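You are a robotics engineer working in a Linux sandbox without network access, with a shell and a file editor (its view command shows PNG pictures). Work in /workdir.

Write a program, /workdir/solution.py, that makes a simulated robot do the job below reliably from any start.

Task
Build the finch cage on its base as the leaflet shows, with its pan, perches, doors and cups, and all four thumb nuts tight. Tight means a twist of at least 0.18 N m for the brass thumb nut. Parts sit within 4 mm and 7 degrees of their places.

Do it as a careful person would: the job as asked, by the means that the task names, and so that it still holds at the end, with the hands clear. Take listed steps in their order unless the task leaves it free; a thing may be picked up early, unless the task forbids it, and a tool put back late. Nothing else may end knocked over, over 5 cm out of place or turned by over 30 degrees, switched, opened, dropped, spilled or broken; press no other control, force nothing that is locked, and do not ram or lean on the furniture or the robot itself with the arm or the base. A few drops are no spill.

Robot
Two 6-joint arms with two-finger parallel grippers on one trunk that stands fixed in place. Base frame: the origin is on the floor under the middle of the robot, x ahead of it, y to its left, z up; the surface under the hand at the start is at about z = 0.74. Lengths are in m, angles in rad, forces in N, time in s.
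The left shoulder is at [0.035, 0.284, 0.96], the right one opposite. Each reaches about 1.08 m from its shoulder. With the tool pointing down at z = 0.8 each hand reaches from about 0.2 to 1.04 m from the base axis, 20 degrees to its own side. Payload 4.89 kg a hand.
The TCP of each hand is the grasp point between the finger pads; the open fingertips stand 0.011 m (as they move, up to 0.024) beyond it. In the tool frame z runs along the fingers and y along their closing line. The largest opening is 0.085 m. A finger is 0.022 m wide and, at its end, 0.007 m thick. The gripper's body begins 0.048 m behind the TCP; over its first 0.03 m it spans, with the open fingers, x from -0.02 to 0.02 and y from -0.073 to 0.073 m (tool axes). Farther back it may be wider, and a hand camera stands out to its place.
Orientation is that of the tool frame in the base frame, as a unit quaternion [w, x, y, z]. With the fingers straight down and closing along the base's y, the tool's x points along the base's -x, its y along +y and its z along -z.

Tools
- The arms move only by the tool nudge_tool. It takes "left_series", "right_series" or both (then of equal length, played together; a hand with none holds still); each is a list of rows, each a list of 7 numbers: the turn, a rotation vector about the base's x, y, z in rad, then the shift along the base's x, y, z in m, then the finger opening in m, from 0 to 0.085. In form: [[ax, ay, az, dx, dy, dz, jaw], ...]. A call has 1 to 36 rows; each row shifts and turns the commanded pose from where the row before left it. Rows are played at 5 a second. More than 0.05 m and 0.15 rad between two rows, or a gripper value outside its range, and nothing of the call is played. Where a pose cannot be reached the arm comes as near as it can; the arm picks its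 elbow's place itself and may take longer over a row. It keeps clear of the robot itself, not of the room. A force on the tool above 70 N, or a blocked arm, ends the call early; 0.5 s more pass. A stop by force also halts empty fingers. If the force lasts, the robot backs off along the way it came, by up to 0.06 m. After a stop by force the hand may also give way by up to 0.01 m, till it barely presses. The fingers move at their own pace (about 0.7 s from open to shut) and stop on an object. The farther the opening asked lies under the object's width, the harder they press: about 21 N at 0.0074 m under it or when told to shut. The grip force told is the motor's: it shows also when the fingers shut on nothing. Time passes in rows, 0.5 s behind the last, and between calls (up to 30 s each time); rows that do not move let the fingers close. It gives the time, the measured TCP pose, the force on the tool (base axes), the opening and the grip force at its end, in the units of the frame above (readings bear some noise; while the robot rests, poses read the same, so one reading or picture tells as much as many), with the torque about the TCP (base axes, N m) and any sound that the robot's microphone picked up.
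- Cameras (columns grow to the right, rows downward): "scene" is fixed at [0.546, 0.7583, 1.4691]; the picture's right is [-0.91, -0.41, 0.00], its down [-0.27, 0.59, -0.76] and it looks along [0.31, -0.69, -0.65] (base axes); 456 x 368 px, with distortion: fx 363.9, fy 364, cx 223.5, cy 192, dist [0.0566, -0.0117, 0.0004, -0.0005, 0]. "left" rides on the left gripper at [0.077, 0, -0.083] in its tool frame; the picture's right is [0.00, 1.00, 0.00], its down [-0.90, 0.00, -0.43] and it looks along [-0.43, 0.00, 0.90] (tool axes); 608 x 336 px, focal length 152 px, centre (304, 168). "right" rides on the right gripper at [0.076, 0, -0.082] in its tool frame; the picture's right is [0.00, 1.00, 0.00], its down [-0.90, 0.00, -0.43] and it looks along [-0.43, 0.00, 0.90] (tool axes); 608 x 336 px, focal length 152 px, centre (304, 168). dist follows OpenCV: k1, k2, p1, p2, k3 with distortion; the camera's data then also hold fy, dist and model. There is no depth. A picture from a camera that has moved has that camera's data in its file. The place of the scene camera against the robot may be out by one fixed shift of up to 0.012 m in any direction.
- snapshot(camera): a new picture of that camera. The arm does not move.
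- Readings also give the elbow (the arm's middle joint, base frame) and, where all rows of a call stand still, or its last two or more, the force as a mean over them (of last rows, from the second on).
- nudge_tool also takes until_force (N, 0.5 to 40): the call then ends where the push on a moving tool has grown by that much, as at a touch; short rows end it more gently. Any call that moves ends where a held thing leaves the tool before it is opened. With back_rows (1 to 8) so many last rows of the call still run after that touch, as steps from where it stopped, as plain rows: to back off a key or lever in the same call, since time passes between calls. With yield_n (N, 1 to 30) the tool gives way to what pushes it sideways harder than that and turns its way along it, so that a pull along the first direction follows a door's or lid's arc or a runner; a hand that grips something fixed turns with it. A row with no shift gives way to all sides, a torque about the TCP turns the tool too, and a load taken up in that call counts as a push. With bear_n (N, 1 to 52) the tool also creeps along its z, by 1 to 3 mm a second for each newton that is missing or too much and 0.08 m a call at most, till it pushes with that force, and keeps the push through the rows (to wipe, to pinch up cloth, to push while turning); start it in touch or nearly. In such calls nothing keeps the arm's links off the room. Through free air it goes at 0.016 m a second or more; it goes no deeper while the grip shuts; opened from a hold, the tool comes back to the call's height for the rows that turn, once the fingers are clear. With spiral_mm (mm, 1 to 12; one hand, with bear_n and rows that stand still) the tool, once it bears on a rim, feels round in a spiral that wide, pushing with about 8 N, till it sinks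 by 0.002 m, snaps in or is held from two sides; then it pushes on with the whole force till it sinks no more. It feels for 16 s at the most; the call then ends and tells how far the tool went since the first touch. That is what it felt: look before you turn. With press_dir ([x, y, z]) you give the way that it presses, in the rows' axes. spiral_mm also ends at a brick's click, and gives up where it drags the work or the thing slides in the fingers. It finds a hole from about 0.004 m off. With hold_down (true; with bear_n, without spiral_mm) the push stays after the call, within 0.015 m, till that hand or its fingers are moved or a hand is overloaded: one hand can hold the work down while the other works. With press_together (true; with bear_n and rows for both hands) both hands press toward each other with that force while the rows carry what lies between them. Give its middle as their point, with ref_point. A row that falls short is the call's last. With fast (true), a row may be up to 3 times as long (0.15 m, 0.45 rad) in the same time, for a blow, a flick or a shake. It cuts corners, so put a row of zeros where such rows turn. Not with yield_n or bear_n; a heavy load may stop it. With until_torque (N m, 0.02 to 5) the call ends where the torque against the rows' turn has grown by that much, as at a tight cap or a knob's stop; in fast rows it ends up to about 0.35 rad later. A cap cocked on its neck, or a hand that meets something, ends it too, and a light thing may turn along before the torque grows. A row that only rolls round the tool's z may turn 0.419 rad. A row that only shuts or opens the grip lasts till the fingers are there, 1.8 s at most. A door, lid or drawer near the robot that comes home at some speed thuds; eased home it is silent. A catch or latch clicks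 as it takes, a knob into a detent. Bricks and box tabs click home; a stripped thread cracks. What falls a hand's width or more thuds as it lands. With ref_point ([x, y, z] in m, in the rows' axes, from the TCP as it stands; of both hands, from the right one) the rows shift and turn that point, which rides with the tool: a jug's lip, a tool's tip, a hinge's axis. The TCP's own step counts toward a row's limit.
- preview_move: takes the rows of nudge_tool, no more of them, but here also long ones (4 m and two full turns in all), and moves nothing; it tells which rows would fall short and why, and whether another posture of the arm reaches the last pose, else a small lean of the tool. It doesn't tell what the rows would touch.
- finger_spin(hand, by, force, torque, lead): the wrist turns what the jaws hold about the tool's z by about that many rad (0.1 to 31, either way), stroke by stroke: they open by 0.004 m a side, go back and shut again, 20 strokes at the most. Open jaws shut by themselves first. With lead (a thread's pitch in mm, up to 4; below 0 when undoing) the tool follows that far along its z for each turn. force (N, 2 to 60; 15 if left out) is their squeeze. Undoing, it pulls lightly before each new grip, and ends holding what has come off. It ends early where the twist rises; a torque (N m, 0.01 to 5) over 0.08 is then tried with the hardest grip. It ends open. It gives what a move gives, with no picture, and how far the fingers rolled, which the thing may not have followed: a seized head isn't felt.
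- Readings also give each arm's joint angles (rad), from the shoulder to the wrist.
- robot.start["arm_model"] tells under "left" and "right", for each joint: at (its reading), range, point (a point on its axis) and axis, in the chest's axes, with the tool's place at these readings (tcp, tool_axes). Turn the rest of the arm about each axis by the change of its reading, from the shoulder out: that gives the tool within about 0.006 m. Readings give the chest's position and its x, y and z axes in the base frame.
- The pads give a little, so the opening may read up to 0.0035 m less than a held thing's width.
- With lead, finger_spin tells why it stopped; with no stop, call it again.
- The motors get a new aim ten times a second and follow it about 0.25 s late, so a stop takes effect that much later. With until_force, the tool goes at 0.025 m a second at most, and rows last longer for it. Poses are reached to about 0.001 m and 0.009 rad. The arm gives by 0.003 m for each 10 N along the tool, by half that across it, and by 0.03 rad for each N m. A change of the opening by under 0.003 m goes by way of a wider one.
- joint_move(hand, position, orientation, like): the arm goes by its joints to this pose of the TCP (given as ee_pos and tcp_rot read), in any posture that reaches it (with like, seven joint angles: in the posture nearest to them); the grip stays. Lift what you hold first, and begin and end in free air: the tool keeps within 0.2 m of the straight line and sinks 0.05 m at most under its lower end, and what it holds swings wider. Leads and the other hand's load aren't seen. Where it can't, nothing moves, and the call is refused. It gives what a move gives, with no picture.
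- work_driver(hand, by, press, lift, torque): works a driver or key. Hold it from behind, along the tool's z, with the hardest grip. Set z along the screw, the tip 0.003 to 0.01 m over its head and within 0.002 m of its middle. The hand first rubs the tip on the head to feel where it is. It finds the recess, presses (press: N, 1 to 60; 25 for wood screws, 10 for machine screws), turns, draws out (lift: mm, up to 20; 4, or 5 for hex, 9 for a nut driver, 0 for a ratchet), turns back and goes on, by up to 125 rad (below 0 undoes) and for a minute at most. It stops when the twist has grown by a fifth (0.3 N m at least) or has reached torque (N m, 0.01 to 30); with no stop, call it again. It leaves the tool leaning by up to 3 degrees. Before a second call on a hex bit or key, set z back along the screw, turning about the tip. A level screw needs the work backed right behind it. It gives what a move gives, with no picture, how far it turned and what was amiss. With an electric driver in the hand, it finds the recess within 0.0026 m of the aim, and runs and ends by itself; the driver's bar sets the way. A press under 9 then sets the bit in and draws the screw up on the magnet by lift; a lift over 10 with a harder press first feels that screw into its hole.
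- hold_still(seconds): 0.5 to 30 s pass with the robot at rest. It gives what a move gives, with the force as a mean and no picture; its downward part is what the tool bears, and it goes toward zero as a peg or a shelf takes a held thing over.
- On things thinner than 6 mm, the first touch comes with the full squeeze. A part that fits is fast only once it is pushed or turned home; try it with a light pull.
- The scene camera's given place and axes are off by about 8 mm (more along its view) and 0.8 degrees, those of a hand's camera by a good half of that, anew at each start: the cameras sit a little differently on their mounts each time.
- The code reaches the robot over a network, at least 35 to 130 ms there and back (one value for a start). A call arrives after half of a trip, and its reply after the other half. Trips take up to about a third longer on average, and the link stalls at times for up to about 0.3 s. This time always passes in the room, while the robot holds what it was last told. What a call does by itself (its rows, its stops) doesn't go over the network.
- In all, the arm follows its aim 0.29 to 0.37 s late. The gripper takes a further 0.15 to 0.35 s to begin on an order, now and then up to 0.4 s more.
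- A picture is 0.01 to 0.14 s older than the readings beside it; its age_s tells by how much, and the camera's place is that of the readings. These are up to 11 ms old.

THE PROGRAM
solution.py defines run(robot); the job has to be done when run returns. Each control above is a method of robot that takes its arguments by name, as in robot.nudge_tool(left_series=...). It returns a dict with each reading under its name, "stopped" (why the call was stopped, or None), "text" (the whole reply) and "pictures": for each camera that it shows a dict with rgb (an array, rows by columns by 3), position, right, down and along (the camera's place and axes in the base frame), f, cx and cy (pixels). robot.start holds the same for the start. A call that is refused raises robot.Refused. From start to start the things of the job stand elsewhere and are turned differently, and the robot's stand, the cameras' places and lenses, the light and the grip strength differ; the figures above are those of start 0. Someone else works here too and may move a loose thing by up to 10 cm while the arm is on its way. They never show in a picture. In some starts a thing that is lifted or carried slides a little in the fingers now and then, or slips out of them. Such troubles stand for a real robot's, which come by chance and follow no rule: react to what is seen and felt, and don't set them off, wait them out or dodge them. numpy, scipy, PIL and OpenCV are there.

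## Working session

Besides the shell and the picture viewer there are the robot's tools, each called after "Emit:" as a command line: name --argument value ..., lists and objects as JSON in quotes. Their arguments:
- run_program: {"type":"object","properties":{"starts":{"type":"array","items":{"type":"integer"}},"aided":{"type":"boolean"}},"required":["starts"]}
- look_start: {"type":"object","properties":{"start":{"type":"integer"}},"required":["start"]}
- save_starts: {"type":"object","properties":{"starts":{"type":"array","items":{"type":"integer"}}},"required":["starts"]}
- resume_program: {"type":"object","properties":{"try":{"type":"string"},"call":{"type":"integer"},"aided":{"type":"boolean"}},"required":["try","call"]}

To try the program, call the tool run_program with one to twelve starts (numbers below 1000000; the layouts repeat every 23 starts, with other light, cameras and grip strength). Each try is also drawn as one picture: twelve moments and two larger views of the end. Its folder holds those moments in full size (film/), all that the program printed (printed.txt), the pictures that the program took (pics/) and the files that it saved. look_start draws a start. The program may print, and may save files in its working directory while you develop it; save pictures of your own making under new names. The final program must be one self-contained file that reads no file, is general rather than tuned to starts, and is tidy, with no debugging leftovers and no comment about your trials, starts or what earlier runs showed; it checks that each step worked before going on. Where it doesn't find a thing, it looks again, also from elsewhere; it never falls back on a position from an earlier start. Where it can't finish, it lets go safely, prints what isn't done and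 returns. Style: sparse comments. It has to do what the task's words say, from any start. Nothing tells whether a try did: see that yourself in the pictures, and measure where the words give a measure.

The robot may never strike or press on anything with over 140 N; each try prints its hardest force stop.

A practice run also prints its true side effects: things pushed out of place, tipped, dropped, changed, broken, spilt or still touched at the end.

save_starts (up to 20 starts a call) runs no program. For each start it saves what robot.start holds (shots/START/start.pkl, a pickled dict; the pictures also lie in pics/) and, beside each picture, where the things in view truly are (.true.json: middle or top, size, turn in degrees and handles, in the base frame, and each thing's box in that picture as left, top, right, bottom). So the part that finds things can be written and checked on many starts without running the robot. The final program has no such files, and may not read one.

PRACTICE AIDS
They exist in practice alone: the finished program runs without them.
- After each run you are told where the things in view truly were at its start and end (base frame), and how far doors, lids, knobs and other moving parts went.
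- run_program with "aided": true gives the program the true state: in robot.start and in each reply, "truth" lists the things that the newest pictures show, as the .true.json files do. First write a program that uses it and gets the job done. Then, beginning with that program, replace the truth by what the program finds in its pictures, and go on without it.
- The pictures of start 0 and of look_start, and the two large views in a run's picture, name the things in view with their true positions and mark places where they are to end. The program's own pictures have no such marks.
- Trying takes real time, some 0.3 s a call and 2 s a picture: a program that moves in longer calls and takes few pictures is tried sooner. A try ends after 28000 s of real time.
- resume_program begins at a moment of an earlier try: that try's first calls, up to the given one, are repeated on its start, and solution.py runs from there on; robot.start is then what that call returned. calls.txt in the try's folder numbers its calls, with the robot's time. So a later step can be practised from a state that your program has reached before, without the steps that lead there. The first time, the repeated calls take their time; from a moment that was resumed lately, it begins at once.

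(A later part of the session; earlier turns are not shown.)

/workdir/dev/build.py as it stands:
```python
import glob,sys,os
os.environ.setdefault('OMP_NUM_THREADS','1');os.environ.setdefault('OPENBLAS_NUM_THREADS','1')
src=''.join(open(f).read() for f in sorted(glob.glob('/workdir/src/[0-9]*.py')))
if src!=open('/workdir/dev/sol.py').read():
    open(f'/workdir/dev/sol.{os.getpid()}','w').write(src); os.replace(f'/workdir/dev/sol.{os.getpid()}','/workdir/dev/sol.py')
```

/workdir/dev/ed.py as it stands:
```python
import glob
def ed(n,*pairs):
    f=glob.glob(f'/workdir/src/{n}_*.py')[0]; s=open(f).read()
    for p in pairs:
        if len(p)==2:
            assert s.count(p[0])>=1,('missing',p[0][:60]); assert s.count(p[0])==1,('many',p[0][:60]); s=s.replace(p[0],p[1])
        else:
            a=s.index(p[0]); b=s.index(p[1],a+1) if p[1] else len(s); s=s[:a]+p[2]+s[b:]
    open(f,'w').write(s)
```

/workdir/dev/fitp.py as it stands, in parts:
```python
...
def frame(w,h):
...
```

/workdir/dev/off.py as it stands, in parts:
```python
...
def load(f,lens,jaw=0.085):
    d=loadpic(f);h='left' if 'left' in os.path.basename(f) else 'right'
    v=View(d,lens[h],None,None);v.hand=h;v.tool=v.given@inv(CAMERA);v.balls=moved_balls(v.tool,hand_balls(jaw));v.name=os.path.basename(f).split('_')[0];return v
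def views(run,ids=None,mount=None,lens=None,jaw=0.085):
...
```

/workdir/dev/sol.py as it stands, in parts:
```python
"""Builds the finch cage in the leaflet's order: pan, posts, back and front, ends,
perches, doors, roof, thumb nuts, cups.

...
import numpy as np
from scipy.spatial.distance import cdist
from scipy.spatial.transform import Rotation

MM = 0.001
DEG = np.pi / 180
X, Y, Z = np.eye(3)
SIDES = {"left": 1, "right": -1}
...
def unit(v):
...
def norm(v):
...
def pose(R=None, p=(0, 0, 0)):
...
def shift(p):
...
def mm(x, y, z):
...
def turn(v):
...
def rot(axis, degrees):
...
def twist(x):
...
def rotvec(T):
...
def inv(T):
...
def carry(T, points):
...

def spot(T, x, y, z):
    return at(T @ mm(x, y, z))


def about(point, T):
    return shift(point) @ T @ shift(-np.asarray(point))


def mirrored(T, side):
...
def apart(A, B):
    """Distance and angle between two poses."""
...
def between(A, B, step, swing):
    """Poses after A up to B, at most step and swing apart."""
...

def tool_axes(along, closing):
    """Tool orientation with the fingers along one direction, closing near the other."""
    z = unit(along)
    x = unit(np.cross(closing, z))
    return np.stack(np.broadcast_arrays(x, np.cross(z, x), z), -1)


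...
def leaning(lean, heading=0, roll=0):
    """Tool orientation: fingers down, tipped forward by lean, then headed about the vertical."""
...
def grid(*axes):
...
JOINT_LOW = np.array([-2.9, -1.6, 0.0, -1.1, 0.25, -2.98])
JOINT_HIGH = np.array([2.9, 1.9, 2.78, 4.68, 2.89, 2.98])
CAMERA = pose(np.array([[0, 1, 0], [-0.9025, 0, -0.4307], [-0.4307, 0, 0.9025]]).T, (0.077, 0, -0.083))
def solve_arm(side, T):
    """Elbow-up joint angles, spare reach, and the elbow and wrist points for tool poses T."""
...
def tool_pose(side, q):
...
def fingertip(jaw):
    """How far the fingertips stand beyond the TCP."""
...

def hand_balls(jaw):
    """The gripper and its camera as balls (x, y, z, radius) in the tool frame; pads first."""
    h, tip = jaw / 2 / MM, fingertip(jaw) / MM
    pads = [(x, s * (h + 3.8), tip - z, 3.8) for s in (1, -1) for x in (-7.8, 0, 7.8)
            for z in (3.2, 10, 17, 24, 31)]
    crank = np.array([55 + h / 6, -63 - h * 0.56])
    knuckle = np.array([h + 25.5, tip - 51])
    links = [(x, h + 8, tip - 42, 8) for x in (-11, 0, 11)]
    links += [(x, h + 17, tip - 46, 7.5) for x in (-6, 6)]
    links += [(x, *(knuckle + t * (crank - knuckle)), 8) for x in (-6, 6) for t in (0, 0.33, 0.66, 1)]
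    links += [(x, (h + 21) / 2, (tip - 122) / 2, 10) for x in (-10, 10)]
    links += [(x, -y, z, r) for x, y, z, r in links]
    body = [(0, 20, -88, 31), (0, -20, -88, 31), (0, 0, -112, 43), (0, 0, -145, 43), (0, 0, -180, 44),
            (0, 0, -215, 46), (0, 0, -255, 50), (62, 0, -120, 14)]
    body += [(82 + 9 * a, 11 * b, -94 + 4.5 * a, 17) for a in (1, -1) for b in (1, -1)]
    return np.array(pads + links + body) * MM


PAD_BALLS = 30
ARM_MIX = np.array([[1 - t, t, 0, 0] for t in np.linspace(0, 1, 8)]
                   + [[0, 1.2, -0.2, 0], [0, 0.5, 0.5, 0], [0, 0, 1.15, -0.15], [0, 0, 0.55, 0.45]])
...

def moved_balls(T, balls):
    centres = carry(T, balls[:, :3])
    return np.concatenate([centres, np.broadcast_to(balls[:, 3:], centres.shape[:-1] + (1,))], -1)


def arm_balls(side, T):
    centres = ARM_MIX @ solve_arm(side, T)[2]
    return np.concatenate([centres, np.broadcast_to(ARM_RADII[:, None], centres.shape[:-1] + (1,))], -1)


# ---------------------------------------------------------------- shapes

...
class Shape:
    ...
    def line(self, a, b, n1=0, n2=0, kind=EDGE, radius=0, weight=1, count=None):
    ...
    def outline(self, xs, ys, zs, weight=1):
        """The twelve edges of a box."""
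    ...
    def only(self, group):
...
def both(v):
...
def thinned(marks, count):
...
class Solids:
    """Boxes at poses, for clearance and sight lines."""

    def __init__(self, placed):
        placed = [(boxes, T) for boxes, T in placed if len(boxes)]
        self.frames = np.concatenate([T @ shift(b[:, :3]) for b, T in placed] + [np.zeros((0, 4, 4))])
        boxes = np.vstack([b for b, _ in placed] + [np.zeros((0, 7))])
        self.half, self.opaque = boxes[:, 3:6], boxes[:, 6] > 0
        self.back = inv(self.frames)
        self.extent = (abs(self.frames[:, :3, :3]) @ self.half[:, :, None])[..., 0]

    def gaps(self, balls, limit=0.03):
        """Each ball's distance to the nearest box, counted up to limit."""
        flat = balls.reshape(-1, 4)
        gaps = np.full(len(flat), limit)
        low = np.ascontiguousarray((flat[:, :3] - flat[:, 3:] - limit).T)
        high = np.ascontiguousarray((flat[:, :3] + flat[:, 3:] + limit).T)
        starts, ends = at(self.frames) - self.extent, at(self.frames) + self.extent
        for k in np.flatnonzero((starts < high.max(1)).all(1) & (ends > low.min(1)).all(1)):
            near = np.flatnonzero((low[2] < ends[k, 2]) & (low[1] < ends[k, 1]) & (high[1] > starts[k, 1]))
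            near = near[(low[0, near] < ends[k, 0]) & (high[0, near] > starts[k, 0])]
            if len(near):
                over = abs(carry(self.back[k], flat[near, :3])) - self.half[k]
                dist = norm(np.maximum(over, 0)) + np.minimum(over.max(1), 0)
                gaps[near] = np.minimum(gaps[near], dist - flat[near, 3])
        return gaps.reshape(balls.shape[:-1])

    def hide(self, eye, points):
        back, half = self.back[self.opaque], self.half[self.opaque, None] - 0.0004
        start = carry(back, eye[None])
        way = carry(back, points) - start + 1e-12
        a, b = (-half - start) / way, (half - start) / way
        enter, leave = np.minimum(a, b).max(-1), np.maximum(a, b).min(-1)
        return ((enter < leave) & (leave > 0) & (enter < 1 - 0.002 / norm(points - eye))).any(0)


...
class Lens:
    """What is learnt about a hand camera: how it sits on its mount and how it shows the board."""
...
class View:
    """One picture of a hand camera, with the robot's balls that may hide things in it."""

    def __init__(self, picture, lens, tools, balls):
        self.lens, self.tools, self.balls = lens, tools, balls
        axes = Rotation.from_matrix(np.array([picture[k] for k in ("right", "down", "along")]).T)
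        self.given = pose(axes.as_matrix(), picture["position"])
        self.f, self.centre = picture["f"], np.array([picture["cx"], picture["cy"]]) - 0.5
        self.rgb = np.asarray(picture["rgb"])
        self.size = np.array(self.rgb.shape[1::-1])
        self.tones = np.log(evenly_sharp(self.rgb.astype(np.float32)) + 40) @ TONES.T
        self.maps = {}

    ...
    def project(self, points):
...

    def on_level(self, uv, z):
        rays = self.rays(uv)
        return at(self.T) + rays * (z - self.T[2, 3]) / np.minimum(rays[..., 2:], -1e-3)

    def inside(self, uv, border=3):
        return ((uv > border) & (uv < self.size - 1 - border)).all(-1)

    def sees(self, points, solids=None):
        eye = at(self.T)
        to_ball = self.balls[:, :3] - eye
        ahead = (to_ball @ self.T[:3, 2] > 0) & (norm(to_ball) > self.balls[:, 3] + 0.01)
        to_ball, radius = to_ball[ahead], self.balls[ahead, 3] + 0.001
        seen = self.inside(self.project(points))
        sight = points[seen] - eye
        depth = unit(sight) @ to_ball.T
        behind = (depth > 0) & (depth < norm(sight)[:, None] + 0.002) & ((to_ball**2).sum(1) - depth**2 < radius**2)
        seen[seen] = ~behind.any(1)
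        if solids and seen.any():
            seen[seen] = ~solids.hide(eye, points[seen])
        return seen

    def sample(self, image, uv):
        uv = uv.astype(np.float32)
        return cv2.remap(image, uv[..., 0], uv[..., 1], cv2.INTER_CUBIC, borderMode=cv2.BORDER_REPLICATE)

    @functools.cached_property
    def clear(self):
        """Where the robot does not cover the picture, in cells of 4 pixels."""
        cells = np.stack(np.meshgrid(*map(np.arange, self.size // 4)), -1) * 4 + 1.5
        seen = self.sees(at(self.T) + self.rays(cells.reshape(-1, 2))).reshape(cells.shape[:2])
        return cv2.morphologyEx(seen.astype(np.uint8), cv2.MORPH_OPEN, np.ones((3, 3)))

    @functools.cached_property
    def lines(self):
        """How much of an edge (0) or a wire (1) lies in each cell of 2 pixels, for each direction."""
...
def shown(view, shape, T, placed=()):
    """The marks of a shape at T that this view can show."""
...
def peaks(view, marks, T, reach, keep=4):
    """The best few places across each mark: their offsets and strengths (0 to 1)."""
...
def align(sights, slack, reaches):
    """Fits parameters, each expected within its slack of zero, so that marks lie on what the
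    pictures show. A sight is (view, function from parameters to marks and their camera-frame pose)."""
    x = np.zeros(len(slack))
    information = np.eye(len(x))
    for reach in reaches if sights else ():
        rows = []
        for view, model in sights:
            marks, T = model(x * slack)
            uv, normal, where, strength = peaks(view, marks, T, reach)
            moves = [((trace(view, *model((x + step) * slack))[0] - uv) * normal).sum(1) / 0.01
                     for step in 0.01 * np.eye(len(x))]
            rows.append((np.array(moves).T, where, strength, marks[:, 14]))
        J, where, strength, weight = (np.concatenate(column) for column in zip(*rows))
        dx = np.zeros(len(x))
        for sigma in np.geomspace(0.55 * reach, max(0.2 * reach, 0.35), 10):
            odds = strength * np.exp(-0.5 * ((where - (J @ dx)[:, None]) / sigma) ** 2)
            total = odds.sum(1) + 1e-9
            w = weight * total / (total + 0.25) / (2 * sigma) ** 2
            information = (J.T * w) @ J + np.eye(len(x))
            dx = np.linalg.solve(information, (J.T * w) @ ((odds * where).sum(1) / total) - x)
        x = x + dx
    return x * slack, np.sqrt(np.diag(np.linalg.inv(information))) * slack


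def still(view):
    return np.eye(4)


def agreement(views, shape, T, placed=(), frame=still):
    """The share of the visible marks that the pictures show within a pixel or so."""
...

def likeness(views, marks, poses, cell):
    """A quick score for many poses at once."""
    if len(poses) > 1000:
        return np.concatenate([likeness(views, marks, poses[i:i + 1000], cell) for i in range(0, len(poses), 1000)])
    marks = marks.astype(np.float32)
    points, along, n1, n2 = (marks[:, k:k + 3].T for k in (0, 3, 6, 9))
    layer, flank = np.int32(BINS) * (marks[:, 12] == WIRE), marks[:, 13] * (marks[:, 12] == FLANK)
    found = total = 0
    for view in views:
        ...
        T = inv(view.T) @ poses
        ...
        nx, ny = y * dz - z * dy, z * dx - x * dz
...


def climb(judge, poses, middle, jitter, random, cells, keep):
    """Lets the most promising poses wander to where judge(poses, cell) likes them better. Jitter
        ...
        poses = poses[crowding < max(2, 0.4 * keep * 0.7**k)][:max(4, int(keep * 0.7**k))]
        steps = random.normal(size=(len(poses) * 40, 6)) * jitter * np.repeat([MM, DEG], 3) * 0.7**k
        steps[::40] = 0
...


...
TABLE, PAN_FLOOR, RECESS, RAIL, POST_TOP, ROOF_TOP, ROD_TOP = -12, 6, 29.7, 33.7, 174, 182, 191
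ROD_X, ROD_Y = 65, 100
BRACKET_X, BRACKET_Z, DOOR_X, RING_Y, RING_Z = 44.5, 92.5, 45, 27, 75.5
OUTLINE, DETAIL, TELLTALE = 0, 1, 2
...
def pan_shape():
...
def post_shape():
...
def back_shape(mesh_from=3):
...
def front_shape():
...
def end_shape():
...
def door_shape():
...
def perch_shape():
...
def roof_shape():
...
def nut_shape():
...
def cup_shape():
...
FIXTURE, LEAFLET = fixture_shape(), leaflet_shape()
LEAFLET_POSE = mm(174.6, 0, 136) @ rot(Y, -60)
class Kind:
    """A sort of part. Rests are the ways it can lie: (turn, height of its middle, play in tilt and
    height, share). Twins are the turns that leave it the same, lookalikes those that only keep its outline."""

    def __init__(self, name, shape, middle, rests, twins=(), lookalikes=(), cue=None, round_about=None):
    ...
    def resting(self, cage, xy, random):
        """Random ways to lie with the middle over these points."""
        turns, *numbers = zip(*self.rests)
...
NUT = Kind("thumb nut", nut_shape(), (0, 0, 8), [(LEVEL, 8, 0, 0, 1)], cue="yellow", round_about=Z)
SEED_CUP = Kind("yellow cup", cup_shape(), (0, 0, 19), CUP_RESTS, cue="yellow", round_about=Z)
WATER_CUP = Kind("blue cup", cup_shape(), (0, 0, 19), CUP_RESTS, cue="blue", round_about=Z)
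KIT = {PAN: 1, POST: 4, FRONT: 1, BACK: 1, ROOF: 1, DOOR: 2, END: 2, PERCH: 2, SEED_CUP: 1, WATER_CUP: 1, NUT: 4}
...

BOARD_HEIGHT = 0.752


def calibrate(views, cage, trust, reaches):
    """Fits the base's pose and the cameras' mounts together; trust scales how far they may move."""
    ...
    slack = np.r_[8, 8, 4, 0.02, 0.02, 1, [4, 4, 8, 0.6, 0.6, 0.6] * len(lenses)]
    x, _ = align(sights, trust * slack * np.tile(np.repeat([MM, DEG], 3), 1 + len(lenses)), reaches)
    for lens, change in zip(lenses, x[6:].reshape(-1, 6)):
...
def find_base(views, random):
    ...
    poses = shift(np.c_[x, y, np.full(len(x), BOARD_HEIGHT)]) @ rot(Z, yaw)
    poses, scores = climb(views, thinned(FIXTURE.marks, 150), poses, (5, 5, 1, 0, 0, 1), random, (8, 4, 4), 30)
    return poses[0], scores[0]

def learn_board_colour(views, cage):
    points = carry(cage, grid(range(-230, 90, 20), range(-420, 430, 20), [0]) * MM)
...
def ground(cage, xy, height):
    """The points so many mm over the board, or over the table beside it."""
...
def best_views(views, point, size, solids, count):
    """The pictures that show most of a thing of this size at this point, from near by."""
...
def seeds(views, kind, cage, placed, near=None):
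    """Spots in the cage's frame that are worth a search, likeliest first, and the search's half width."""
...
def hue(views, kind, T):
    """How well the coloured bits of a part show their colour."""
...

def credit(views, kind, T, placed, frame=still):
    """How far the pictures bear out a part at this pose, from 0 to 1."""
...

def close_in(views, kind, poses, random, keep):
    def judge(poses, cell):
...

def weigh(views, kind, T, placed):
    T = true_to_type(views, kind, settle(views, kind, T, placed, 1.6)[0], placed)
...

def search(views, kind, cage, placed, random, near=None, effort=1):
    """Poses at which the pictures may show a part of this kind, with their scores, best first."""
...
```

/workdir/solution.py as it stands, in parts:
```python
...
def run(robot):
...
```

```bash
cd /workdir
cd dev; python3 - <<'E'
from ed import ed
ed(10,
("from scipy.spatial.distance import cdist\n","from scipy.sparse.csgraph import dijkstra\nfrom scipy.spatial.distance import cdist\n"),
("def spot(T, x, y, z):","def about",""),
("def hand_balls(jaw):","@functools.cache\ndef hand_balls(jaw):"),
("def moved_balls","def arm_balls",'''def moved_balls(T, balls):
    centres = carry(T, balls[..., :3])
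    return np.concatenate([centres, np.broadcast_to(balls[..., 3:], centres.shape[:-1] + (1,))], -1)


def gripper_balls(T, jaws):
    sizes, index = np.unique(np.round(jaws, 4), return_inverse=True)
    return moved_balls(T, np.array([hand_balls(jaw) for jaw in sizes])[index.reshape(np.shape(jaws))])


'''),
("def tool_axes",'''def backed(T, distance):
    return T @ shift(-np.multiply.outer(distance, Z))


def tool_axes'''))
ed(20,
('''    """Boxes at poses, for clearance and sight lines."""

    def __init__(self, placed):
''','''    """Boxes at poses and loose balls, for clearance and sight lines."""

    def __init__(self, placed, balls=()):
        self.balls = np.reshape(balls, (-1, 4))
'''),
("distance to the nearest box, counted","distance to the nearest solid, counted"),
('''        return gaps.reshape(balls.shape[:-1])
''','''        for k in range(0, len(self.balls), 15):
            group = self.balls[k:k + 15]
            start, end = (group[:, :3] - group[:, 3:]).min(0), (group[:, :3] + group[:, 3:]).max(0)
            near = np.flatnonzero(((low < end[:, None]) & (high > start[:, None])).all(0))
            dist = (cdist(flat[near, :3], group[:, :3]) - group[:, 3]).min(1)
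            gaps[near] = np.minimum(gaps[near], dist - flat[near, 3])
        return gaps.reshape(balls.shape[:-1])
'''),
("        return ((enter < leave) & (leave > 0) & (enter < 1 - 0.002 / norm(points - eye))).any(0)\n",
'''        hidden = ((enter < leave) & (leave > 0) & (enter < 1 - 0.002 / norm(points - eye))).any(0)
        return hidden | behind_balls(eye, points, self.balls)


def behind_balls(eye, points, balls):
    balls = balls[norm(balls[:, :3] - eye) > balls[:, 3] + 0.01]
    to_ball, sight = balls[:, :3] - eye, points - eye
    depth = unit(sight) @ to_ball.T
    near_line = (to_ball**2).sum(1) - depth**2 < (balls[:, 3] + 0.001) ** 2
    return (near_line & (depth > 0.012) & (depth < norm(sight)[:, None] + 0.002)).any(1)
'''))
ed(30,
("    def __init__(self, picture, lens, tools, balls):\n        self.lens, self.tools, self.balls = lens, tools, balls","    def __init__(self, picture, lens, balls):\n        self.lens = lens"),
('''        self.f, self.centre = picture["f"]''','''        self.balls = balls[carry(inv(self.given), balls[:, :3])[:, 2] > 0]
        self.f, self.centre = picture["f"]'''),
("        eye = at(self.T)\n        to_ball","        if solids and",'''        eye = at(self.T)
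        seen = self.inside(self.project(points))
        seen[seen] = ~behind_balls(eye, points[seen], self.balls)
'''),
("def still(view)","def likeness",'''def agreement(views, shape, T, placed=()):
    """The share of the visible marks that the pictures show within a pixel or so."""
    found = total = 0
    for view in views:
        marks = shown(view, shape, T, placed)
        if len(marks):
            _, _, where, strength = peaks(view, marks, inv(view.T) @ T, 2)
            found += marks[:, 14] @ (strength * np.exp(-0.5 * (where / 0.7) ** 2)).max(1)
            total += marks[:, 14].sum()
    return found / max(total, 0.25 * shape.marks[:, 14].sum())


def refine(views, shape, T, slack, reaches, placed, pivot):
    """Improves the pose T. Slack is in mm and degrees along the axes of the pose pivot."""
    rest = inv(pivot) @ T
    sights = []
    for view in views:
        marks, lead = shown(view, shape, T, placed), inv(view.T) @ pivot
        if len(marks):
            sights.append((view, lambda x, marks=marks, lead=lead: (marks, lead @ twist(x) @ rest)))
    return pivot @ twist(align(sights, np.array(slack) * MM_DEG, reaches)) @ rest


'''),
("    information = np.eye(len(x))\n",""),
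("    return x * slack, np.sqrt(np.diag(np.linalg.inv(information))) * slack","    return x * slack"),
("np.repeat([MM, DEG], 3) * 0.7**k","MM_DEG * 0.7**k"),
("    def on_level","    def inside",""))
ed(10,("X, Y, Z = np.eye(3)","MM_DEG = np.repeat([MM, DEG], 3)\nX, Y, Z = np.eye(3)"))
s=open('off.py').read()
s=s.replace("v=View(d,lens[h],None,None);v.hand=h;v.tool=v.given@inv(CAMERA);v.balls=moved_balls(v.tool,hand_balls(jaw));","tool=pose(np.array([d[k] for k in ('right','down','along')]).T,d['position'])@inv(CAMERA);v=View(d,lens[h],gripper_balls(tool,jaw));v.hand=h;v.tool=tool;")
open('off.py','w').write(s)
open('build.py','w').write('''import glob,sys,os,re
os.environ.setdefault('OMP_NUM_THREADS','1');os.environ.setdefault('OPENBLAS_NUM_THREADS','1')
src=''.join(open(f).read() for f in sorted(glob.glob('/workdir/src/[0-9]*.py')))
if src!=open('/workdir/dev/sol.py').read():
    open(f'/workdir/dev/sol.{os.getpid()}','w').write(src); os.replace(f'/workdir/dev/sol.{os.getpid()}','/workdir/dev/sol.py')
if __name__=='__main__' and 'final' in sys.argv:
    open('/workdir/solution.py','w').write(''.join(l for l in src.splitlines(True) if not l.rstrip().endswith('#D')))
if __name__=='__main__' and 'dev' in sys.argv:
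    open('/workdir/solution.py','w').write("import sys; sys.path.insert(0,'/workdir/dev')\\nimport harness\\ndef run(robot): harness.run(robot,"+' '.join(sys.argv[2:])+")\\n")
''')
E
cat > ../src/41_grips.py <<'E'


# ---------------------------------------------------------------- ways to hold the parts

PAD = 11  # half the side of the square at a pad's tip
APPROACH = 0.05
GRIP = np.dtype([("tool", float, (4, 4)), ("held", float, (4, 4)), ("width", float), ("opening", float),
                 ("cost", float), ("firm", bool)])


def pinches(point, down, closing, width, swings, best=0, cost=0, gaps=(7, 3.5), skews=(0,), floor=True, firm=True):
    """Grips that come along `down`, swung about the closing line. With floor, the pads end at the
    point; without, they are centred on it. A skewed grip straightens the part as it lifts, from
    `tool` to `held`. Only firm grips serve for building."""
    swing, flip, gap, skew = grid(swings, (0, 180), gaps, skews).T
    reach = PAD * (abs(np.sin(swing * DEG)) + abs(np.cos(swing * DEG))) * floor
    grips = np.zeros(len(swing), GRIP)
    grips["held"] = (shift((point - reach[:, None] * down) * MM) @ rot(closing, swing) @ pose(tool_axes(down, closing))
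                     @ rot(Z, flip) @ mm(0, 0, PAD + 3 * (not floor) - fingertip(width * MM) / MM))
    grips["tool"] = about((point - 6 * down) * MM, rot(np.cross(down, closing), skew)) @ grips["held"]
    grips["width"], grips["opening"], grips["firm"] = width * MM, (width + 2 * gap) * MM, firm
    grips["cost"] = cost + ((swing - best) / 60) ** 2 + (skew / 22) ** 2 + 0.15 * (gaps[0] - gap)
    return grips


def edge_pinches(width, height):
    grips = []
    for inward, half, length in ((-Z, height / 2, width), (Z, height / 2, width),
                                 (X, width / 2, height), (-X, width / 2, height)):
        for along in (-0.33, 0, 0.33):
            edge = height / 2 * Z - half * inward + along * length * np.cross(inward, Y)
            for depth, skews, cost in ((22, (0,), 0), (13, range(-36, 37, 12), 0.4)):
                grips.append(pinches(edge + depth * inward, inward, Y, 3, np.linspace(-90, 90, 9), gaps=(9,),
                                     cost=cost + abs(along), skews=skews, firm=inward[2] < 0))
    return grips


def pan_grips():
    return [pinches((x, 0, 2.5), -Z, Y, 24, (-15, 0, 15)) for x in (-15, -18)]


def post_grips():
    return [pinches(z * Z, -Z, Y, 20, range(0, 136, 15), best=35, cost=abs(z - 110) / 50, floor=False, firm=z > 80)
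            for z in (25, 95, 110, 125)] + [
        pinches((-8, 0, z), -X, Y, 20, range(-45, 46, 15), best=-45, cost=0.5, firm=z > 80) for z in (25, 95, 120)]


def bracket_grips():
    return [pinches((x, -3, 99), Y, X, 21.3, (-63, -57, -50, -40, -20, 0, 30), best=-50) for x in both(BRACKET_X)]


def front_grips():
    return [pinches((0, 2.7, z), -Y, X, 38.2, (-30, 0, 20, 35, 45, 55, 62), best=40, gaps=(6,)) for z in (36, 42)]


def end_grips():
    return [pinches((0, 12, RING_Z), -Y, X, 40.8, range(-45, 46, 15), cost=1, firm=False)]


def door_grips():
    knob = [pinches((0, 4, 44), -Y, closing, width, range(-60, 61, 15), best=35 * closing[0], firm=closing[0])
            for closing, width in ((X, 11.8), (Z, 17))]
    return knob + [pinches(8 * Y + 30 * Z + k * np.cross(closing, Y), Y, closing, 60, range(-90, 91, 15),
                           cost=abs(k) / 30, firm=False) for closing in (X, Z) for k in (-15, 0, 15)]


def perch_grips():
    return [pinches((x, 0, -depth), -Z, Y, 10, range(-40, 41, 10), cost=abs(x) / 60 + (depth < 5), firm=abs(x) < 40)
            for x in (0, 15, 30, 45) for depth in (10, 3.9)]


def roof_grips():
    return [pinches(41.5 * Z, R @ -Z, R @ X, 15.6, range(-60, 61, 12), cost=(1 - R[2, 2]), floor=False, gaps=(8,))
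            for R in rot(Y, range(0, 61, 12))[:, :3, :3]]


def nut_grips():
    return [pinches(1.8 * Z, -Z, Y, 25.6, (0, 15, 30, 40, 50))]


def cup_grips():
    return [pinches(z * Z, -Z, Y, width, swings, floor=False, firm=z > 20, cost=z < 20)
            for z, width, swings in ((39, 43, range(0, 106, 15)), (6, 28.6, range(90, 181, 15)))]
E
cat > ../src/42_kinds.py <<'E'


class Kind:
    """A sort of part. Rests are the ways it can lie: (turn, height of its middle, play in tilt and
    height, share). Twins are the turns that leave it the same, lookalikes those that only keep its
    outline. Racks are the work board's holders for it."""

    def __init__(self, name, shape, middle, rests, grips, twins=(), lookalikes=(), cue=None, racks=()):
        self.name, self.shape, self.rests, self.cue, self.racks = name, shape, rests, cue, racks
        self.middle = mm(*middle)
        self.balls = shape.balls()
        self.size = norm(self.balls[:, :3] - at(self.middle)).max()
        self.twins, self.lookalikes = (about(at(self.middle), np.array([np.eye(4), *turns]))
                                       for turns in (twins, lookalikes))
        levers = norm(np.cross(np.eye(3)[:, None], self.balls[:, :3] - at(self.middle))).max(1)
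        self.play = np.r_[1, 1, 1, np.minimum(0.06 / levers, 3)]  # mm and degrees that move it about a mm
        self.wobble = 1 if any(tilt for _, _, tilt, _, _ in rests[:2]) else 0.1
        groups = [OUTLINE] if len(lookalikes) else [OUTLINE, TELLTALE]
        self.outline = thinned(shape.marks[np.isin(shape.marks[:, 15], groups)], 48)
        self.grips, itself = np.concatenate(grips), Solids([(shape.boxes, np.eye(4))])
        for distance in (0, 0.012, 0.025):
            gaps = itself.gaps(gripper_balls(backed(self.grips["tool"], distance), self.grips["opening"]))
            self.grips = self.grips[spare_room(gaps) > 0]

    def centre(self, T):
        return at(T @ self.middle)

    def points(self, T):
        return carry(T, thinned(self.shape.marks, 24)[:, :3])

    def resting(self, cage, xy, random):
        """Random ways to lie with the middle over these points."""
        turns, *numbers = zip(*self.rests)
        height, tilt, play, share = np.array(numbers, float)
        pick = random.choice(len(share), len(xy), p=share / share.sum())
        a, b, c, d = random.uniform(-1, 1, (4, len(xy)))
        tipped = rot(Z, 180 * a) @ rot(X, tilt[pick] * b) @ rot(Z, 180 * c) @ np.array(turns)[pick]
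        return shift(ground(cage, xy, height[pick] + play[pick] * d)) @ tipped @ inv(self.middle)


def spare_room(gaps):
    """From the gaps of a hand's balls: the room around it, or 0 where it does not fit."""
    pads, rest = gaps[..., :PAD_BALLS].min(-1), gaps[..., PAD_BALLS:].min(-1)
    return np.where((pads > 0.0002) & (rest > 0.003), rest, 0)


LEVEL, FACE_DOWN, FACE_UP = np.eye(4), rot(X, -90), rot(X, 90)
FLIPS = [rot(axis, 180) for axis in (X, Y, Z)]
ALL_ROUND = range(15, 360, 15)
PANEL_RESTS = [(LEVEL, 69, 5, 0, 1), (FACE_DOWN, 16, 16, 10, 2)]
CUP_RESTS = [(LEVEL, 19, 0, 0, 1), (rot(X, 73), 19, 3, 2, 4), (FLIPS[0], 19, 0, 0, 0.5)]

PAN = Kind("pan", pan_shape(), (52, 0, 11), [(LEVEL, 11, 0, 0, 1)], pan_grips())
POST = Kind("post", post_shape(), (0, 0, 72), [(LEVEL, 72, 0, 0, 1), (FACE_DOWN, 10, 0, 0, 1)], post_grips(),
            twins=rot(Z, [90, 180, 270]))
BACK = Kind("back", back_shape(), (0, 0, 69), PANEL_RESTS, bracket_grips() + edge_pinches(188, 138),
            lookalikes=FLIPS, cue="mesh", racks=[mm(169.5, 333, 0) @ rot(Z, -90) @ rot(X, 2)])
FRONT = Kind("front", front_shape(), (0, 0, 69), PANEL_RESTS, front_grips() + bracket_grips() + edge_pinches(188, 138),
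             lookalikes=FLIPS, cue="mesh", racks=[mm(95, 333, 0) @ rot(Z, 90) @ rot(X, -2)])
END = Kind("end", end_shape(), (0, 0, 69),
           [(FACE_DOWN, 40, 44, 12, 6), (rot(X, -58), 38, 2, 3, 1), (rot(X, -50), 45, 2, 3, 1),
            (FACE_UP, 10, 12, 9, 1), (LEVEL, 69, 8, 1, 1)],
           end_grips() + edge_pinches(118, 138), lookalikes=FLIPS, cue="mesh")
DOOR = Kind("door", door_shape(), (0, 0, 30),
            [(FACE_DOWN, 21, 1, 1, 2), (rot(X, -60), 16, 2, 1, 2), (FACE_DOWN, 18, 50, 8, 5),
             (FACE_UP, 2, 1, 1, 1), (LEVEL, 30, 5, 1, 1)], door_grips(),
            lookalikes=[a @ b for a in (LEVEL, FLIPS[2]) for b in rot(Y, [0, 90, 180, 270])][1:], cue="red")
PERCH = Kind("perch", perch_shape(), (0, 0, 0), [(LEVEL, 5, 0, 0, 1), (LEVEL, 17, 0, 0, 1)], perch_grips(),
             twins=[a @ b for a in (LEVEL, FLIPS[2]) for b in rot(X, [0, *ALL_ROUND])][1:],
             racks=[mm(x, -265, 17) @ rot(Z, 90) for x in (-156, -91)])
ROOF = Kind("roof", roof_shape(), (0, 0, 7), [(LEVEL, 7, 0, 0, 2), (LEVEL, 14, 5, 6, 1)], roof_grips(),
            twins=FLIPS[2:], cue="mesh")
NUT = Kind("thumb nut", nut_shape(), (0, 0, 8), [(LEVEL, 8, 0, 0, 1)], nut_grips(), rot(Z, ALL_ROUND), cue="yellow")
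SEED_CUP = Kind("yellow cup", cup_shape(), (0, 0, 19), CUP_RESTS, cup_grips(), rot(Z, ALL_ROUND), cue="yellow")
WATER_CUP = Kind("blue cup", cup_shape(), (0, 0, 19), CUP_RESTS, cup_grips(), rot(Z, ALL_ROUND), cue="blue")
KIT = {PAN: 1, POST: 4, FRONT: 1, BACK: 1, PERCH: 2, ROOF: 1, DOOR: 2, END: 2, SEED_CUP: 1, WATER_CUP: 1, NUT: 4}


class Part:
    def __init__(self, kind):
        self.kind, self.T, self.built = kind, None, False
        self.misses = []  # tool poses at which taking it failed


class Seat:
    """A part's place in the cage's frame. The part goes in along `way` over `run` mm, from up to
    `slop` mm beside its line, and is surely caught after `catch` mm. It waits at `hover` before the mouth."""

    def __init__(self, name, kind, T, run, slop, catch=10, way=-Z, hover=(0, 0, 22), host=None):
        self.name, self.kind, self.T, self.way, self.host = name, kind, T, way, host
        self.run, self.slop, self.catch = run * MM, slop * MM, catch * MM
        self.hover = np.array(hover) * MM - self.run * way
        self.part, self.done = None, False


def leaflet():
    sides = SIDES.items()
    corners = [(f"{row} {name}", x, s * ROD_Y) for row, x in (("rear", ROD_X), ("front", -ROD_X)) for name, s in sides]
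    wall = POST_TOP - RAIL
    front = Seat("front", FRONT, mm(-ROD_X, 0, RAIL) @ rot(Z, 90), wall, 1.5)
    return [
        Seat("pan", PAN, mm(-83, 0, PAN_FLOOR + 2), 125, 1.5, way=X, hover=(-12, 0, 15)),
        *[Seat(f"{name} post", POST, mm(x, y, RECESS), ROD_TOP - RECESS, 1.5, 16) for name, x, y in corners],
        Seat("back", BACK, mm(ROD_X, 0, RAIL) @ rot(Z, -90), wall, 1.5, hover=(-8, 0, 30)),
        front,
        *[Seat(f"{name} end", END, mm(0, s * ROD_Y, RAIL) @ rot(Z, 90 - 90 * s), wall, 1.5) for name, s in sides],
        *[Seat(f"{name} perch", PERCH, mm(0, s * BRACKET_X, RAIL + BRACKET_Z + 5), 46, 1.5, 12) for name, s in sides],
        *[Seat(f"{name} door", DOOR, front.T @ mm(s * DOOR_X, 4.2, 0), 58, 1, 14, hover=(-15, 0, 10), host=front)
          for name, s in sides],
        Seat("roof", ROOF, mm(0, 0, POST_TOP), ROD_TOP - POST_TOP, 1.2),
        *[Seat(f"{name} thumb nut", NUT, mm(x, y, ROD_TOP - 3), 3, 1, 1.8) for name, x, y in corners],
        *[Seat(kind.name, kind, mm(0, s * (ROD_Y + RING_Y), 89), 21, 2.5, hover=(0, 22 * s, 10))
          for kind, s in ((SEED_CUP, 1), (WATER_CUP, -1))]]
E
python3 - <<'E'
from ed import ed
ed(42,('wall, 1.5)\n    return','wall, 1.5, hover=(0, 0, 30))\n    return'),
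("        *[Seat(f\"{name} end\", END, mm(0, s * ROD_Y, RAIL) @ rot(Z, 90 - 90 * s), wall, 1.5) for name, s in sides],","        *[Seat(f\"{name} end\", END, mm(0, s * ROD_Y, RAIL) @ rot(Z, 90 - 90 * s), wall, 1.5, hover=(0, 0, 30))\n          for name, s in sides],"))
ed(45,
("    x, _ = align(sights, trust * slack * np.tile(np.repeat([MM, DEG], 3), 1 + len(lenses)), reaches)","    x = align(sights, trust * slack * np.tile(MM_DEG, 1 + len(lenses)), reaches)"),
("    poses, scores = climb(views, thinned","def learn_board",'''    judge = functools.partial(likeness, views, thinned(FIXTURE.marks, 150))
    poses, _ = climb(judge, poses, np.eye(4), (5, 5, 1, 0, 0, 1), random, (8, 4, 4), 30)
    for view in views:
        view.lens.mount = np.eye(4)
    cage = calibrate(views, poses[0], 1, (8, 6, 4, 3, 2))
    return cage, agreement(views, FIXTURE, cage)


'''),
("def credit(","def close_in",'''def credit(views, kind, T, placed):
    """How far the pictures bear out a part at this pose, from 0 to 1."""
    groups = [agreement(views, kind.shape.only(g), T, placed) for g in np.unique(kind.shape.marks[:, 15])]
    colour = max([hue([view], kind, T) for view in views], default=0)
    return (groups[0] + sum(groups)) / (1 + len(groups)) * min(1, colour / 0.4)


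def true_to_type(views, kind, T, placed):
    """Of the poses with the same outline, the one whose telltale features the pictures show."""
    if len(kind.lookalikes) == 1:
        return T
    telltale = kind.shape.only(TELLTALE)
    return max(T @ kind.lookalikes, key=lambda U: agreement(views, telltale, U, placed)
               + np.mean([hue([view], kind, U) for view in views]))


def fit(views, kind, T, placed, slack, pivot, rough):
    """Fits a known or roughly known pose. Gives how well it agrees with the pictures, and the pose."""
    if rough:
        T = refine(views, kind.shape.only(OUTLINE), T, slack, (rough, 3, 2), placed, pivot)
    T = refine(views, kind.shape, T, slack, (2, 1.5), placed, pivot)
    return credit(views, kind, T, placed), T


def settle(views, kind, T, placed, slack):
    """The fit for a part that lies within about slack mm of T."""
    free = slack * kind.play
    free[2:5] *= kind.wobble
    return fit(views, kind, T, placed, free, shift(kind.centre(T)), 2 * slack if slack > 1.5 else 0)


'''),
("def weigh(","def search",'''def weigh(views, kind, T, placed, slack=1.6):
    T = true_to_type(views, kind, settle(views, kind, T, placed, slack)[1], placed)
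    return settle(views, kind, T, placed, 1)


'''),
("def search(",None,'''def search(views, kind, cage, placed, random, near=None):
    """Poses at which the pictures may show a part of this kind, with their scores, best first."""
    spots, spread = seeds(views, kind, cage, placed, near)
    solids, rough, found = Solids(placed), [], []
    for xy in spots:
        chosen = best_views(views, ground(cage, xy[None], kind.rests[0][1])[0], kind.size, solids, 5)
        if len(chosen) > 1:
            poses = kind.resting(cage, xy + random.uniform(-spread, spread, (int(1e5 * spread), 2)), random)
            poses, scores = close_in(chosen[:4], kind, poses, random, 48 if kind.wobble == 1 else 24)
            rough += [(score, T, chosen) for T, score in zip(poses, scores)]
    for _, T, chosen in sorted(rough, key=lambda r: -r[0]):
        rivals = sum(norm(kind.centre(T) - kind.centre(U)) < 0.02 for _, U in found)
        if len(found) < 6 + 3 * KIT[kind] and rivals < 3 and vacant(solids, kind, T):
            score, T = weigh(chosen, kind, T, placed)
            found.append((score - 0.1 * (kind.rests[0][0] is LEVEL and T[2, 2] < 0.1), T))
    distinct = []
    for score, T in sorted(found, key=lambda r: -r[0]):
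        if all(norm(kind.centre(T) - kind.centre(U)) > 0.012 + 0.25 * kind.size for _, U in distinct):
            distinct.append((score, T))
    return distinct


def vacant(solids, kind, T):
    """Whether a part could lie there without sharing the place of something else."""
    gaps = solids.gaps(moved_balls(T, kind.balls), 0.001)
    return (gaps < -0.004).mean() < 0.1 and (gaps < -0.0015).mean() < 0.4


def in_racks(views, kind, cage, placed):
    """The parts of this kind that the pictures show in their holders."""
    found = []
    for rack in kind.racks:
        chosen = best_views(views, kind.centre(cage @ rack), kind.size, Solids(placed), 5)
        found.append(settle(chosen, kind, settle(chosen, kind, cage @ rack, placed, 3)[1], placed, 1))
    return [(score, T) for score, T in found if score > SURE]
'''),
("BOARD_HEIGHT = 0.752\n","BOARD_HEIGHT = 0.752\nLIKELY, SURE = 0.33, 0.5\n"))
E
cat > ../src/50_rig.py <<'E'


# ---------------------------------------------------------------- moving

OPEN = 0.085
ROW_STEP, ROW_SWING = 0.046, 0.14
MARGIN = 0.018
REST = shift((0.62, 0.38, 1.06)) @ leaning(15)
TRUNK = np.array([[0, 0, 0.9, 0.24, 0.22, 0.9, 0]])


class Trouble(Exception):
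    pass


class Hand:
    def __init__(self, name):
        self.name, self.side = name, SIDES[name]
        self.rest = mirrored(REST, self.side)
        self.jaw, self.lens = OPEN, Lens()
        self.other = None
        self.held = self.grip = self.thickness = None  # the part, its pose in the tool frame, its width
        self.firm = False

    def read(self, reply):
        w, x, y, z = reply[self.name + "_tcp_rot"]
        self.T = pose(Rotation.from_quat([x, y, z, w]).as_matrix(), reply[self.name + "_ee_pos"])
        self.width = float(np.clip(reply[self.name + "_width"], 0, OPEN))
        self.force = np.array(reply[self.name + "_force"], float)
        self.torque = np.array(reply[self.name + "_ft_torque"], float)

    def body(self, T, jaws):
        return np.concatenate([gripper_balls(T, jaws), arm_balls(self.side, T)], -2)

    def balls(self, T, jaw=None):
        """The arm, the gripper and its load at these poses."""
        body = self.body(T, self.width if jaw is None else jaw)
        return np.concatenate([body, moved_balls(T @ self.grip, self.held.kind.balls)], -2) if self.held else body

    def strain(self, T):
        """How near the arm is to its limits at these poses; infinite beyond them."""
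        q, spare, joints = solve_arm(self.side, T)
        to_limit = np.minimum(q - JOINT_LOW, JOINT_HIGH - q).min(-1)
        forearm = ARM_MIX[:7] @ joints
        tool = carry(T, np.array([[0, 0, 0], [0, 0, -0.09], [0.06, 0, -0.09], [0, 0, -0.18]]))
        folded = norm(forearm[..., None, :] - tool[..., None, :, :]).min((-1, -2)) < 0.115
        cost = 0.004 / np.maximum(spare, 0.004) + 0.04 / (np.maximum(to_limit, 0) + 0.04)
        return np.where((spare > 0.004) & (to_limit > 0) & ~folded, cost, np.inf)

    def effort(self, stages, world):
        """The cost of passing through stages of (poses, openings); infinite where the hand does not fit."""
        cost, room = self.strain(stages[0][0]), np.full(stages[0][0].shape[:-2], 0.03)
        for poses, _ in stages[1:]:
            live = np.isfinite(cost)
            cost[live] = np.maximum(cost[live], self.strain(poses[live]))
        for poses, jaws in stages:
            live = np.isfinite(cost) & (room > 0)
            if live.any():
                balls = self.body(poses[live], np.broadcast_to(jaws, live.shape)[live])
                room[live] = np.minimum(room[live], spare_room(world.gaps(balls)))
        return np.where(room > 0, cost + 0.004 / np.maximum(room, 0.001), np.inf)


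def paced(path):
    """Picks rows from a finely divided path, starting and ending gently."""
    dist, angle = apart(path[:-1], path[1:])
    progress = np.r_[0, np.cumsum(np.maximum(dist / ROW_STEP, angle / ROW_SWING))]
    n = int(np.ceil(progress[-1] + 1))
    speed = np.minimum(1, 0.5 + np.minimum(np.arange(n), np.arange(n)[::-1]))
    rows = []
    for i in np.interp(np.cumsum(speed) / speed.sum() * progress[-1], progress, np.arange(len(path))):
        k = min(int(i), len(path) - 2)
        A, B = path[k], path[k + 1]
        rows.append(pose((turn((i - k) * rotvec(B @ inv(A))) @ A)[:3, :3], at(A) + (i - k) * (at(B) - at(A))))
    return np.array(rows)


def route(hand, goal, jaw, world, random):
    """Rows that take the hand to the goal through free air, or None."""
    ends = np.array([hand.T, goal])

    def leg(A, B):
        a, b = solve_arm(hand.side, np.array([A, B]))[0]
        count = 3 + int(abs(a - b) @ (0.9, 0.9, 0.6, 0.4, 0.4, 0.15) / 0.025)
        return np.array([A, *tool_pose(hand.side, np.linspace(a, b, count)[1:-1]), B])

    near_ends = hand.balls(ends, jaw)
    at_ends = world.gaps(near_ends, MARGIN)

    def clear(poses):
        balls = hand.balls(poses, jaw)
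        moved = norm(balls[:, None, :, :3] - near_ends[:, :, :3])
        least = np.minimum(0.7 * at_ends, at_ends - 0.001).min(1)[:, None]
        needed = np.minimum((least + 0.16 * moved).min(1), MARGIN)
        return np.isfinite(hand.strain(poses)) & (world.gaps(balls, MARGIN) >= needed).all(1)

    direct = leg(*ends)
    if clear(direct[1:]).all():
        return paced(direct)
    anchors = direct[[0, len(direct) // 2, -1]]
    stops = [shift(up * Z) @ backed(anchors, back) for up, back in grid((0, 0.04, 0.1, 0.18), (0, 0.04, 0.1))[1:]]
    strays = shift(random.uniform((-0.2, -0.12, 0), (0.03, 0.12, 0.22), (12, 1, 3))) @ anchors
    stops = np.concatenate([*stops, *strays, [hand.rest, shift(0.1 * Z) @ hand.rest]])
    stops = np.concatenate([ends, stops[clear(stops)]])
    joints = solve_arm(hand.side, stops)[0]
    cost = cdist(at(stops), at(stops)) + 0.15 * cdist(joints, joints) + 0.03
    legs = {}
    for _ in range(400):
        after = dijkstra(cost, indices=1, return_predecessors=True)[1]
        if after[0] < 0:
            return None
        chain = [0]
        while chain[-1] != 1:
            chain.append(after[chain[-1]])
        for a, b in itertools.pairwise(chain):
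            if (a, b) not in legs:
                legs[a, b] = leg(stops[a], stops[b])
                if not clear(legs[a, b][1:]).all():
                    cost[a, b] = cost[b, a] = np.inf
                    break
        else:
            return np.concatenate([paced(legs[pair]) for pair in itertools.pairwise(chain)])
    return None


def viewpoint(hand, points, eyes, world):
    """The worth and the pose of the best look at these points that adds to the looks from eyes."""
    centre = (points.min(0) + points.max(0)) / 2
    heading, dip, far, roll = grid(range(-160, 161, 20), (15, 30, 45, 60, 80), (1, 1.3, 1.8), (0, -60, 60)).T
    aim = leaning(90 - dip, heading) @ rot(Z, roll)
    sight, distance = aim[:, :3, 2], far * max(0.14, 1.7 * norm(points - centre).max())
    places = centre - sight * distance[:, None]
    tools = shift(places) @ aim @ rot(Y, 7) @ shift(-at(CAMERA))
    face = np.sqrt(((sight @ np.linalg.inv(np.cov(points.T) + 0.012**2 * np.eye(3))) * sight).sum(1))
    travel = abs(solve_arm(hand.side, tools)[0] - solve_arm(hand.side, hand.T)[0]).max(1)
    worth = face / face.max() * np.where(dip < 20, 0.7, 1) / far / (1 + 0.2 * travel + 0.3 * hand.strain(tools))
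    for eye in eyes:
        worth *= np.clip(norm(np.cross(sight, unit(centre - eye))) / 0.85, 0.05, 1)
    best = 0, None
    for batch in np.array_split(np.argsort(-worth), 24):
        if worth[batch[0]] > best[0]:
            for k in batch[world.gaps(hand.balls(tools[batch])).min(1) > MARGIN + 0.002]:
                seen = 1 - world.hide(places[k], points).mean()
                best = max(best, (worth[k] * seen**2, tools[k]), key=lambda b: b[0])
    return best


class Rig:
    """The two arms and their cameras among the things that they have to keep clear of."""

    def __init__(self, robot):
        self.robot = robot
        self.hands = left, right = Hand("left"), Hand("right")
        left.other, right.other = right, left
        self.cage = None
        self.unseen = [(np.array([[1, 0, 0.7, 0.45, 0.9, 0.2, 0]]), np.eye(4))]  # where unfound things may stand
        self.parts = [Part(kind) for kind, count in KIT.items() for _ in range(count)]
        self.random = np.random.default_rng(0)
        for hand in self.hands:
            hand.read(robot.start)

    def placed(self, *without):
        skip = [*without, *(hand.held for hand in self.hands)]
        fixed = [] if self.cage is None else [(FIXTURE.boxes, self.cage), (LEAFLET.boxes, self.cage @ LEAFLET_POSE)]
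        return [(TRUNK, np.eye(4)), *self.unseen, *fixed] + [
            (p.kind.shape.boxes, p.T) for p in self.parts if p.T is not None and p not in skip]

    def world(self, hand, *without, other_at=None):
        other = hand.other
        return Solids(self.placed(*without), other.balls(other.T if other_at is None else other_at))

    def play(self, hand, path, jaws=None, **options):
        """Takes the hand through these poses, one a row. Tells whether it stopped early."""
        path = np.array([hand.T, *path])
        jaws = np.clip(np.broadcast_to(hand.jaw if jaws is None else jaws, len(path) - 1), 0, OPEN)
        series = np.c_[rotvec(path[1:] @ inv(path[:-1])), np.diff(at(path), axis=0), jaws].round(7)
        hand.jaw = float(jaws[-1])
        for rows in np.array_split(series, -(-len(series) // 36)):
            try:
                reply = self.robot.nudge_tool(**{hand.name + "_series": rows.tolist()}, **options)
            except self.robot.Refused as refusal:
                raise Trouble(f"a move was refused ({refusal})") from refusal
            for each in self.hands:
                each.read(reply)
            if reply["stopped"]:
                break
        log_move(self, hand, path, reply, options)  #D
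        for each in self.hands:
            if each.held and not feels_like(each.width, each.thickness):
                part, each.held = each.held, None
                part.T, part.fell_from = None, part.kind.centre(each.T @ each.grip)
                raise Trouble(f"the {part.kind.name} slipped out of the fingers")
        return bool(reply["stopped"])

    def go(self, hand, goal, jaw=None):
        """Moves through free air, with the fingers at the narrower of their two openings on the way."""
        jaw = hand.jaw if jaw is None else jaw
        narrow = hand.width if hand.held else min(jaw, hand.jaw)
        rows = route(hand, goal, narrow, self.world(hand), self.random)
        if rows is None and not hand.other.held and goal is not hand.rest:
            self.park(hand.other)
            rows = route(hand, goal, narrow, self.world(hand), self.random)
        if rows is None:
            raise Trouble(f"the {hand.name} hand has no free way")
        jaws = [min(jaw, hand.jaw)] * len(rows)
        if jaw < hand.jaw:
            rows, jaws = [hand.T, *rows], [jaw, *jaws]
        elif jaw > hand.jaw:
            rows, jaws = [*rows, rows[-1]], [*jaws, jaw]
        stopped = self.play(hand, rows, jaws)
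        dist, angle = apart(hand.T, goal)
        if stopped or dist > 0.01 or angle > 0.06:
            raise Trouble(f"the {hand.name} hand was held up on its way")

    def park(self, hand):
        if apart(hand.T, hand.rest)[0] > 0.012:
            self.go(hand, hand.rest)

    def slide(self, hand, goal, step=0.02, **options):
        return self.play(hand, between(hand.T, goal, step, 0.08), **options)

    def feel(self, hand, goal, force, step=0.003):
        """Moves in a line till something is touched. Tells whether it was."""
        return self.slide(hand, goal, step, until_force=force, yield_n=30)

    def creep(self, hand, goal, within=0.0004):
        for _ in range(4):
            dist, angle = apart(hand.T, goal)
            if dist > within or angle > 0.006:
                self.slide(hand, goal, 0.006, yield_n=30)

    def set_jaw(self, hand, jaw):
        self.play(hand, [hand.T], jaw)

    def snap(self, hand):
        picture = self.robot.snapshot(camera=hand.name)["pictures"][hand.name]
        return View(picture, hand.lens, np.vstack([h.body(h.T, h.width) for h in self.hands]))

    def aim(self, hands, points, eyes=(), other_at=None):
        """Sends the best placed of these hands to look at the points. Gives that hand, or None."""
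        options = [(*viewpoint(h, points, eyes, self.world(h, other_at=other_at)), h) for h in hands if not h.held]
        for worth, tool, hand in sorted(options, key=lambda o: -o[0]):
            if worth > 0 and route(hand, tool, hand.width, self.world(hand), self.random) is not None:
                self.go(hand, tool)
                return hand
        return None

    def look(self, points, count):
        views = []
        for _ in range(count):
            hand = self.aim(self.hands, points, [at(view.T) for view in views])
            if hand:
                views.append(self.snap(hand))
        return views


def feels_like(opening, width):
    return opening > max(width - 0.005, 0.2 * width)
E
```

```text
(no output)
```

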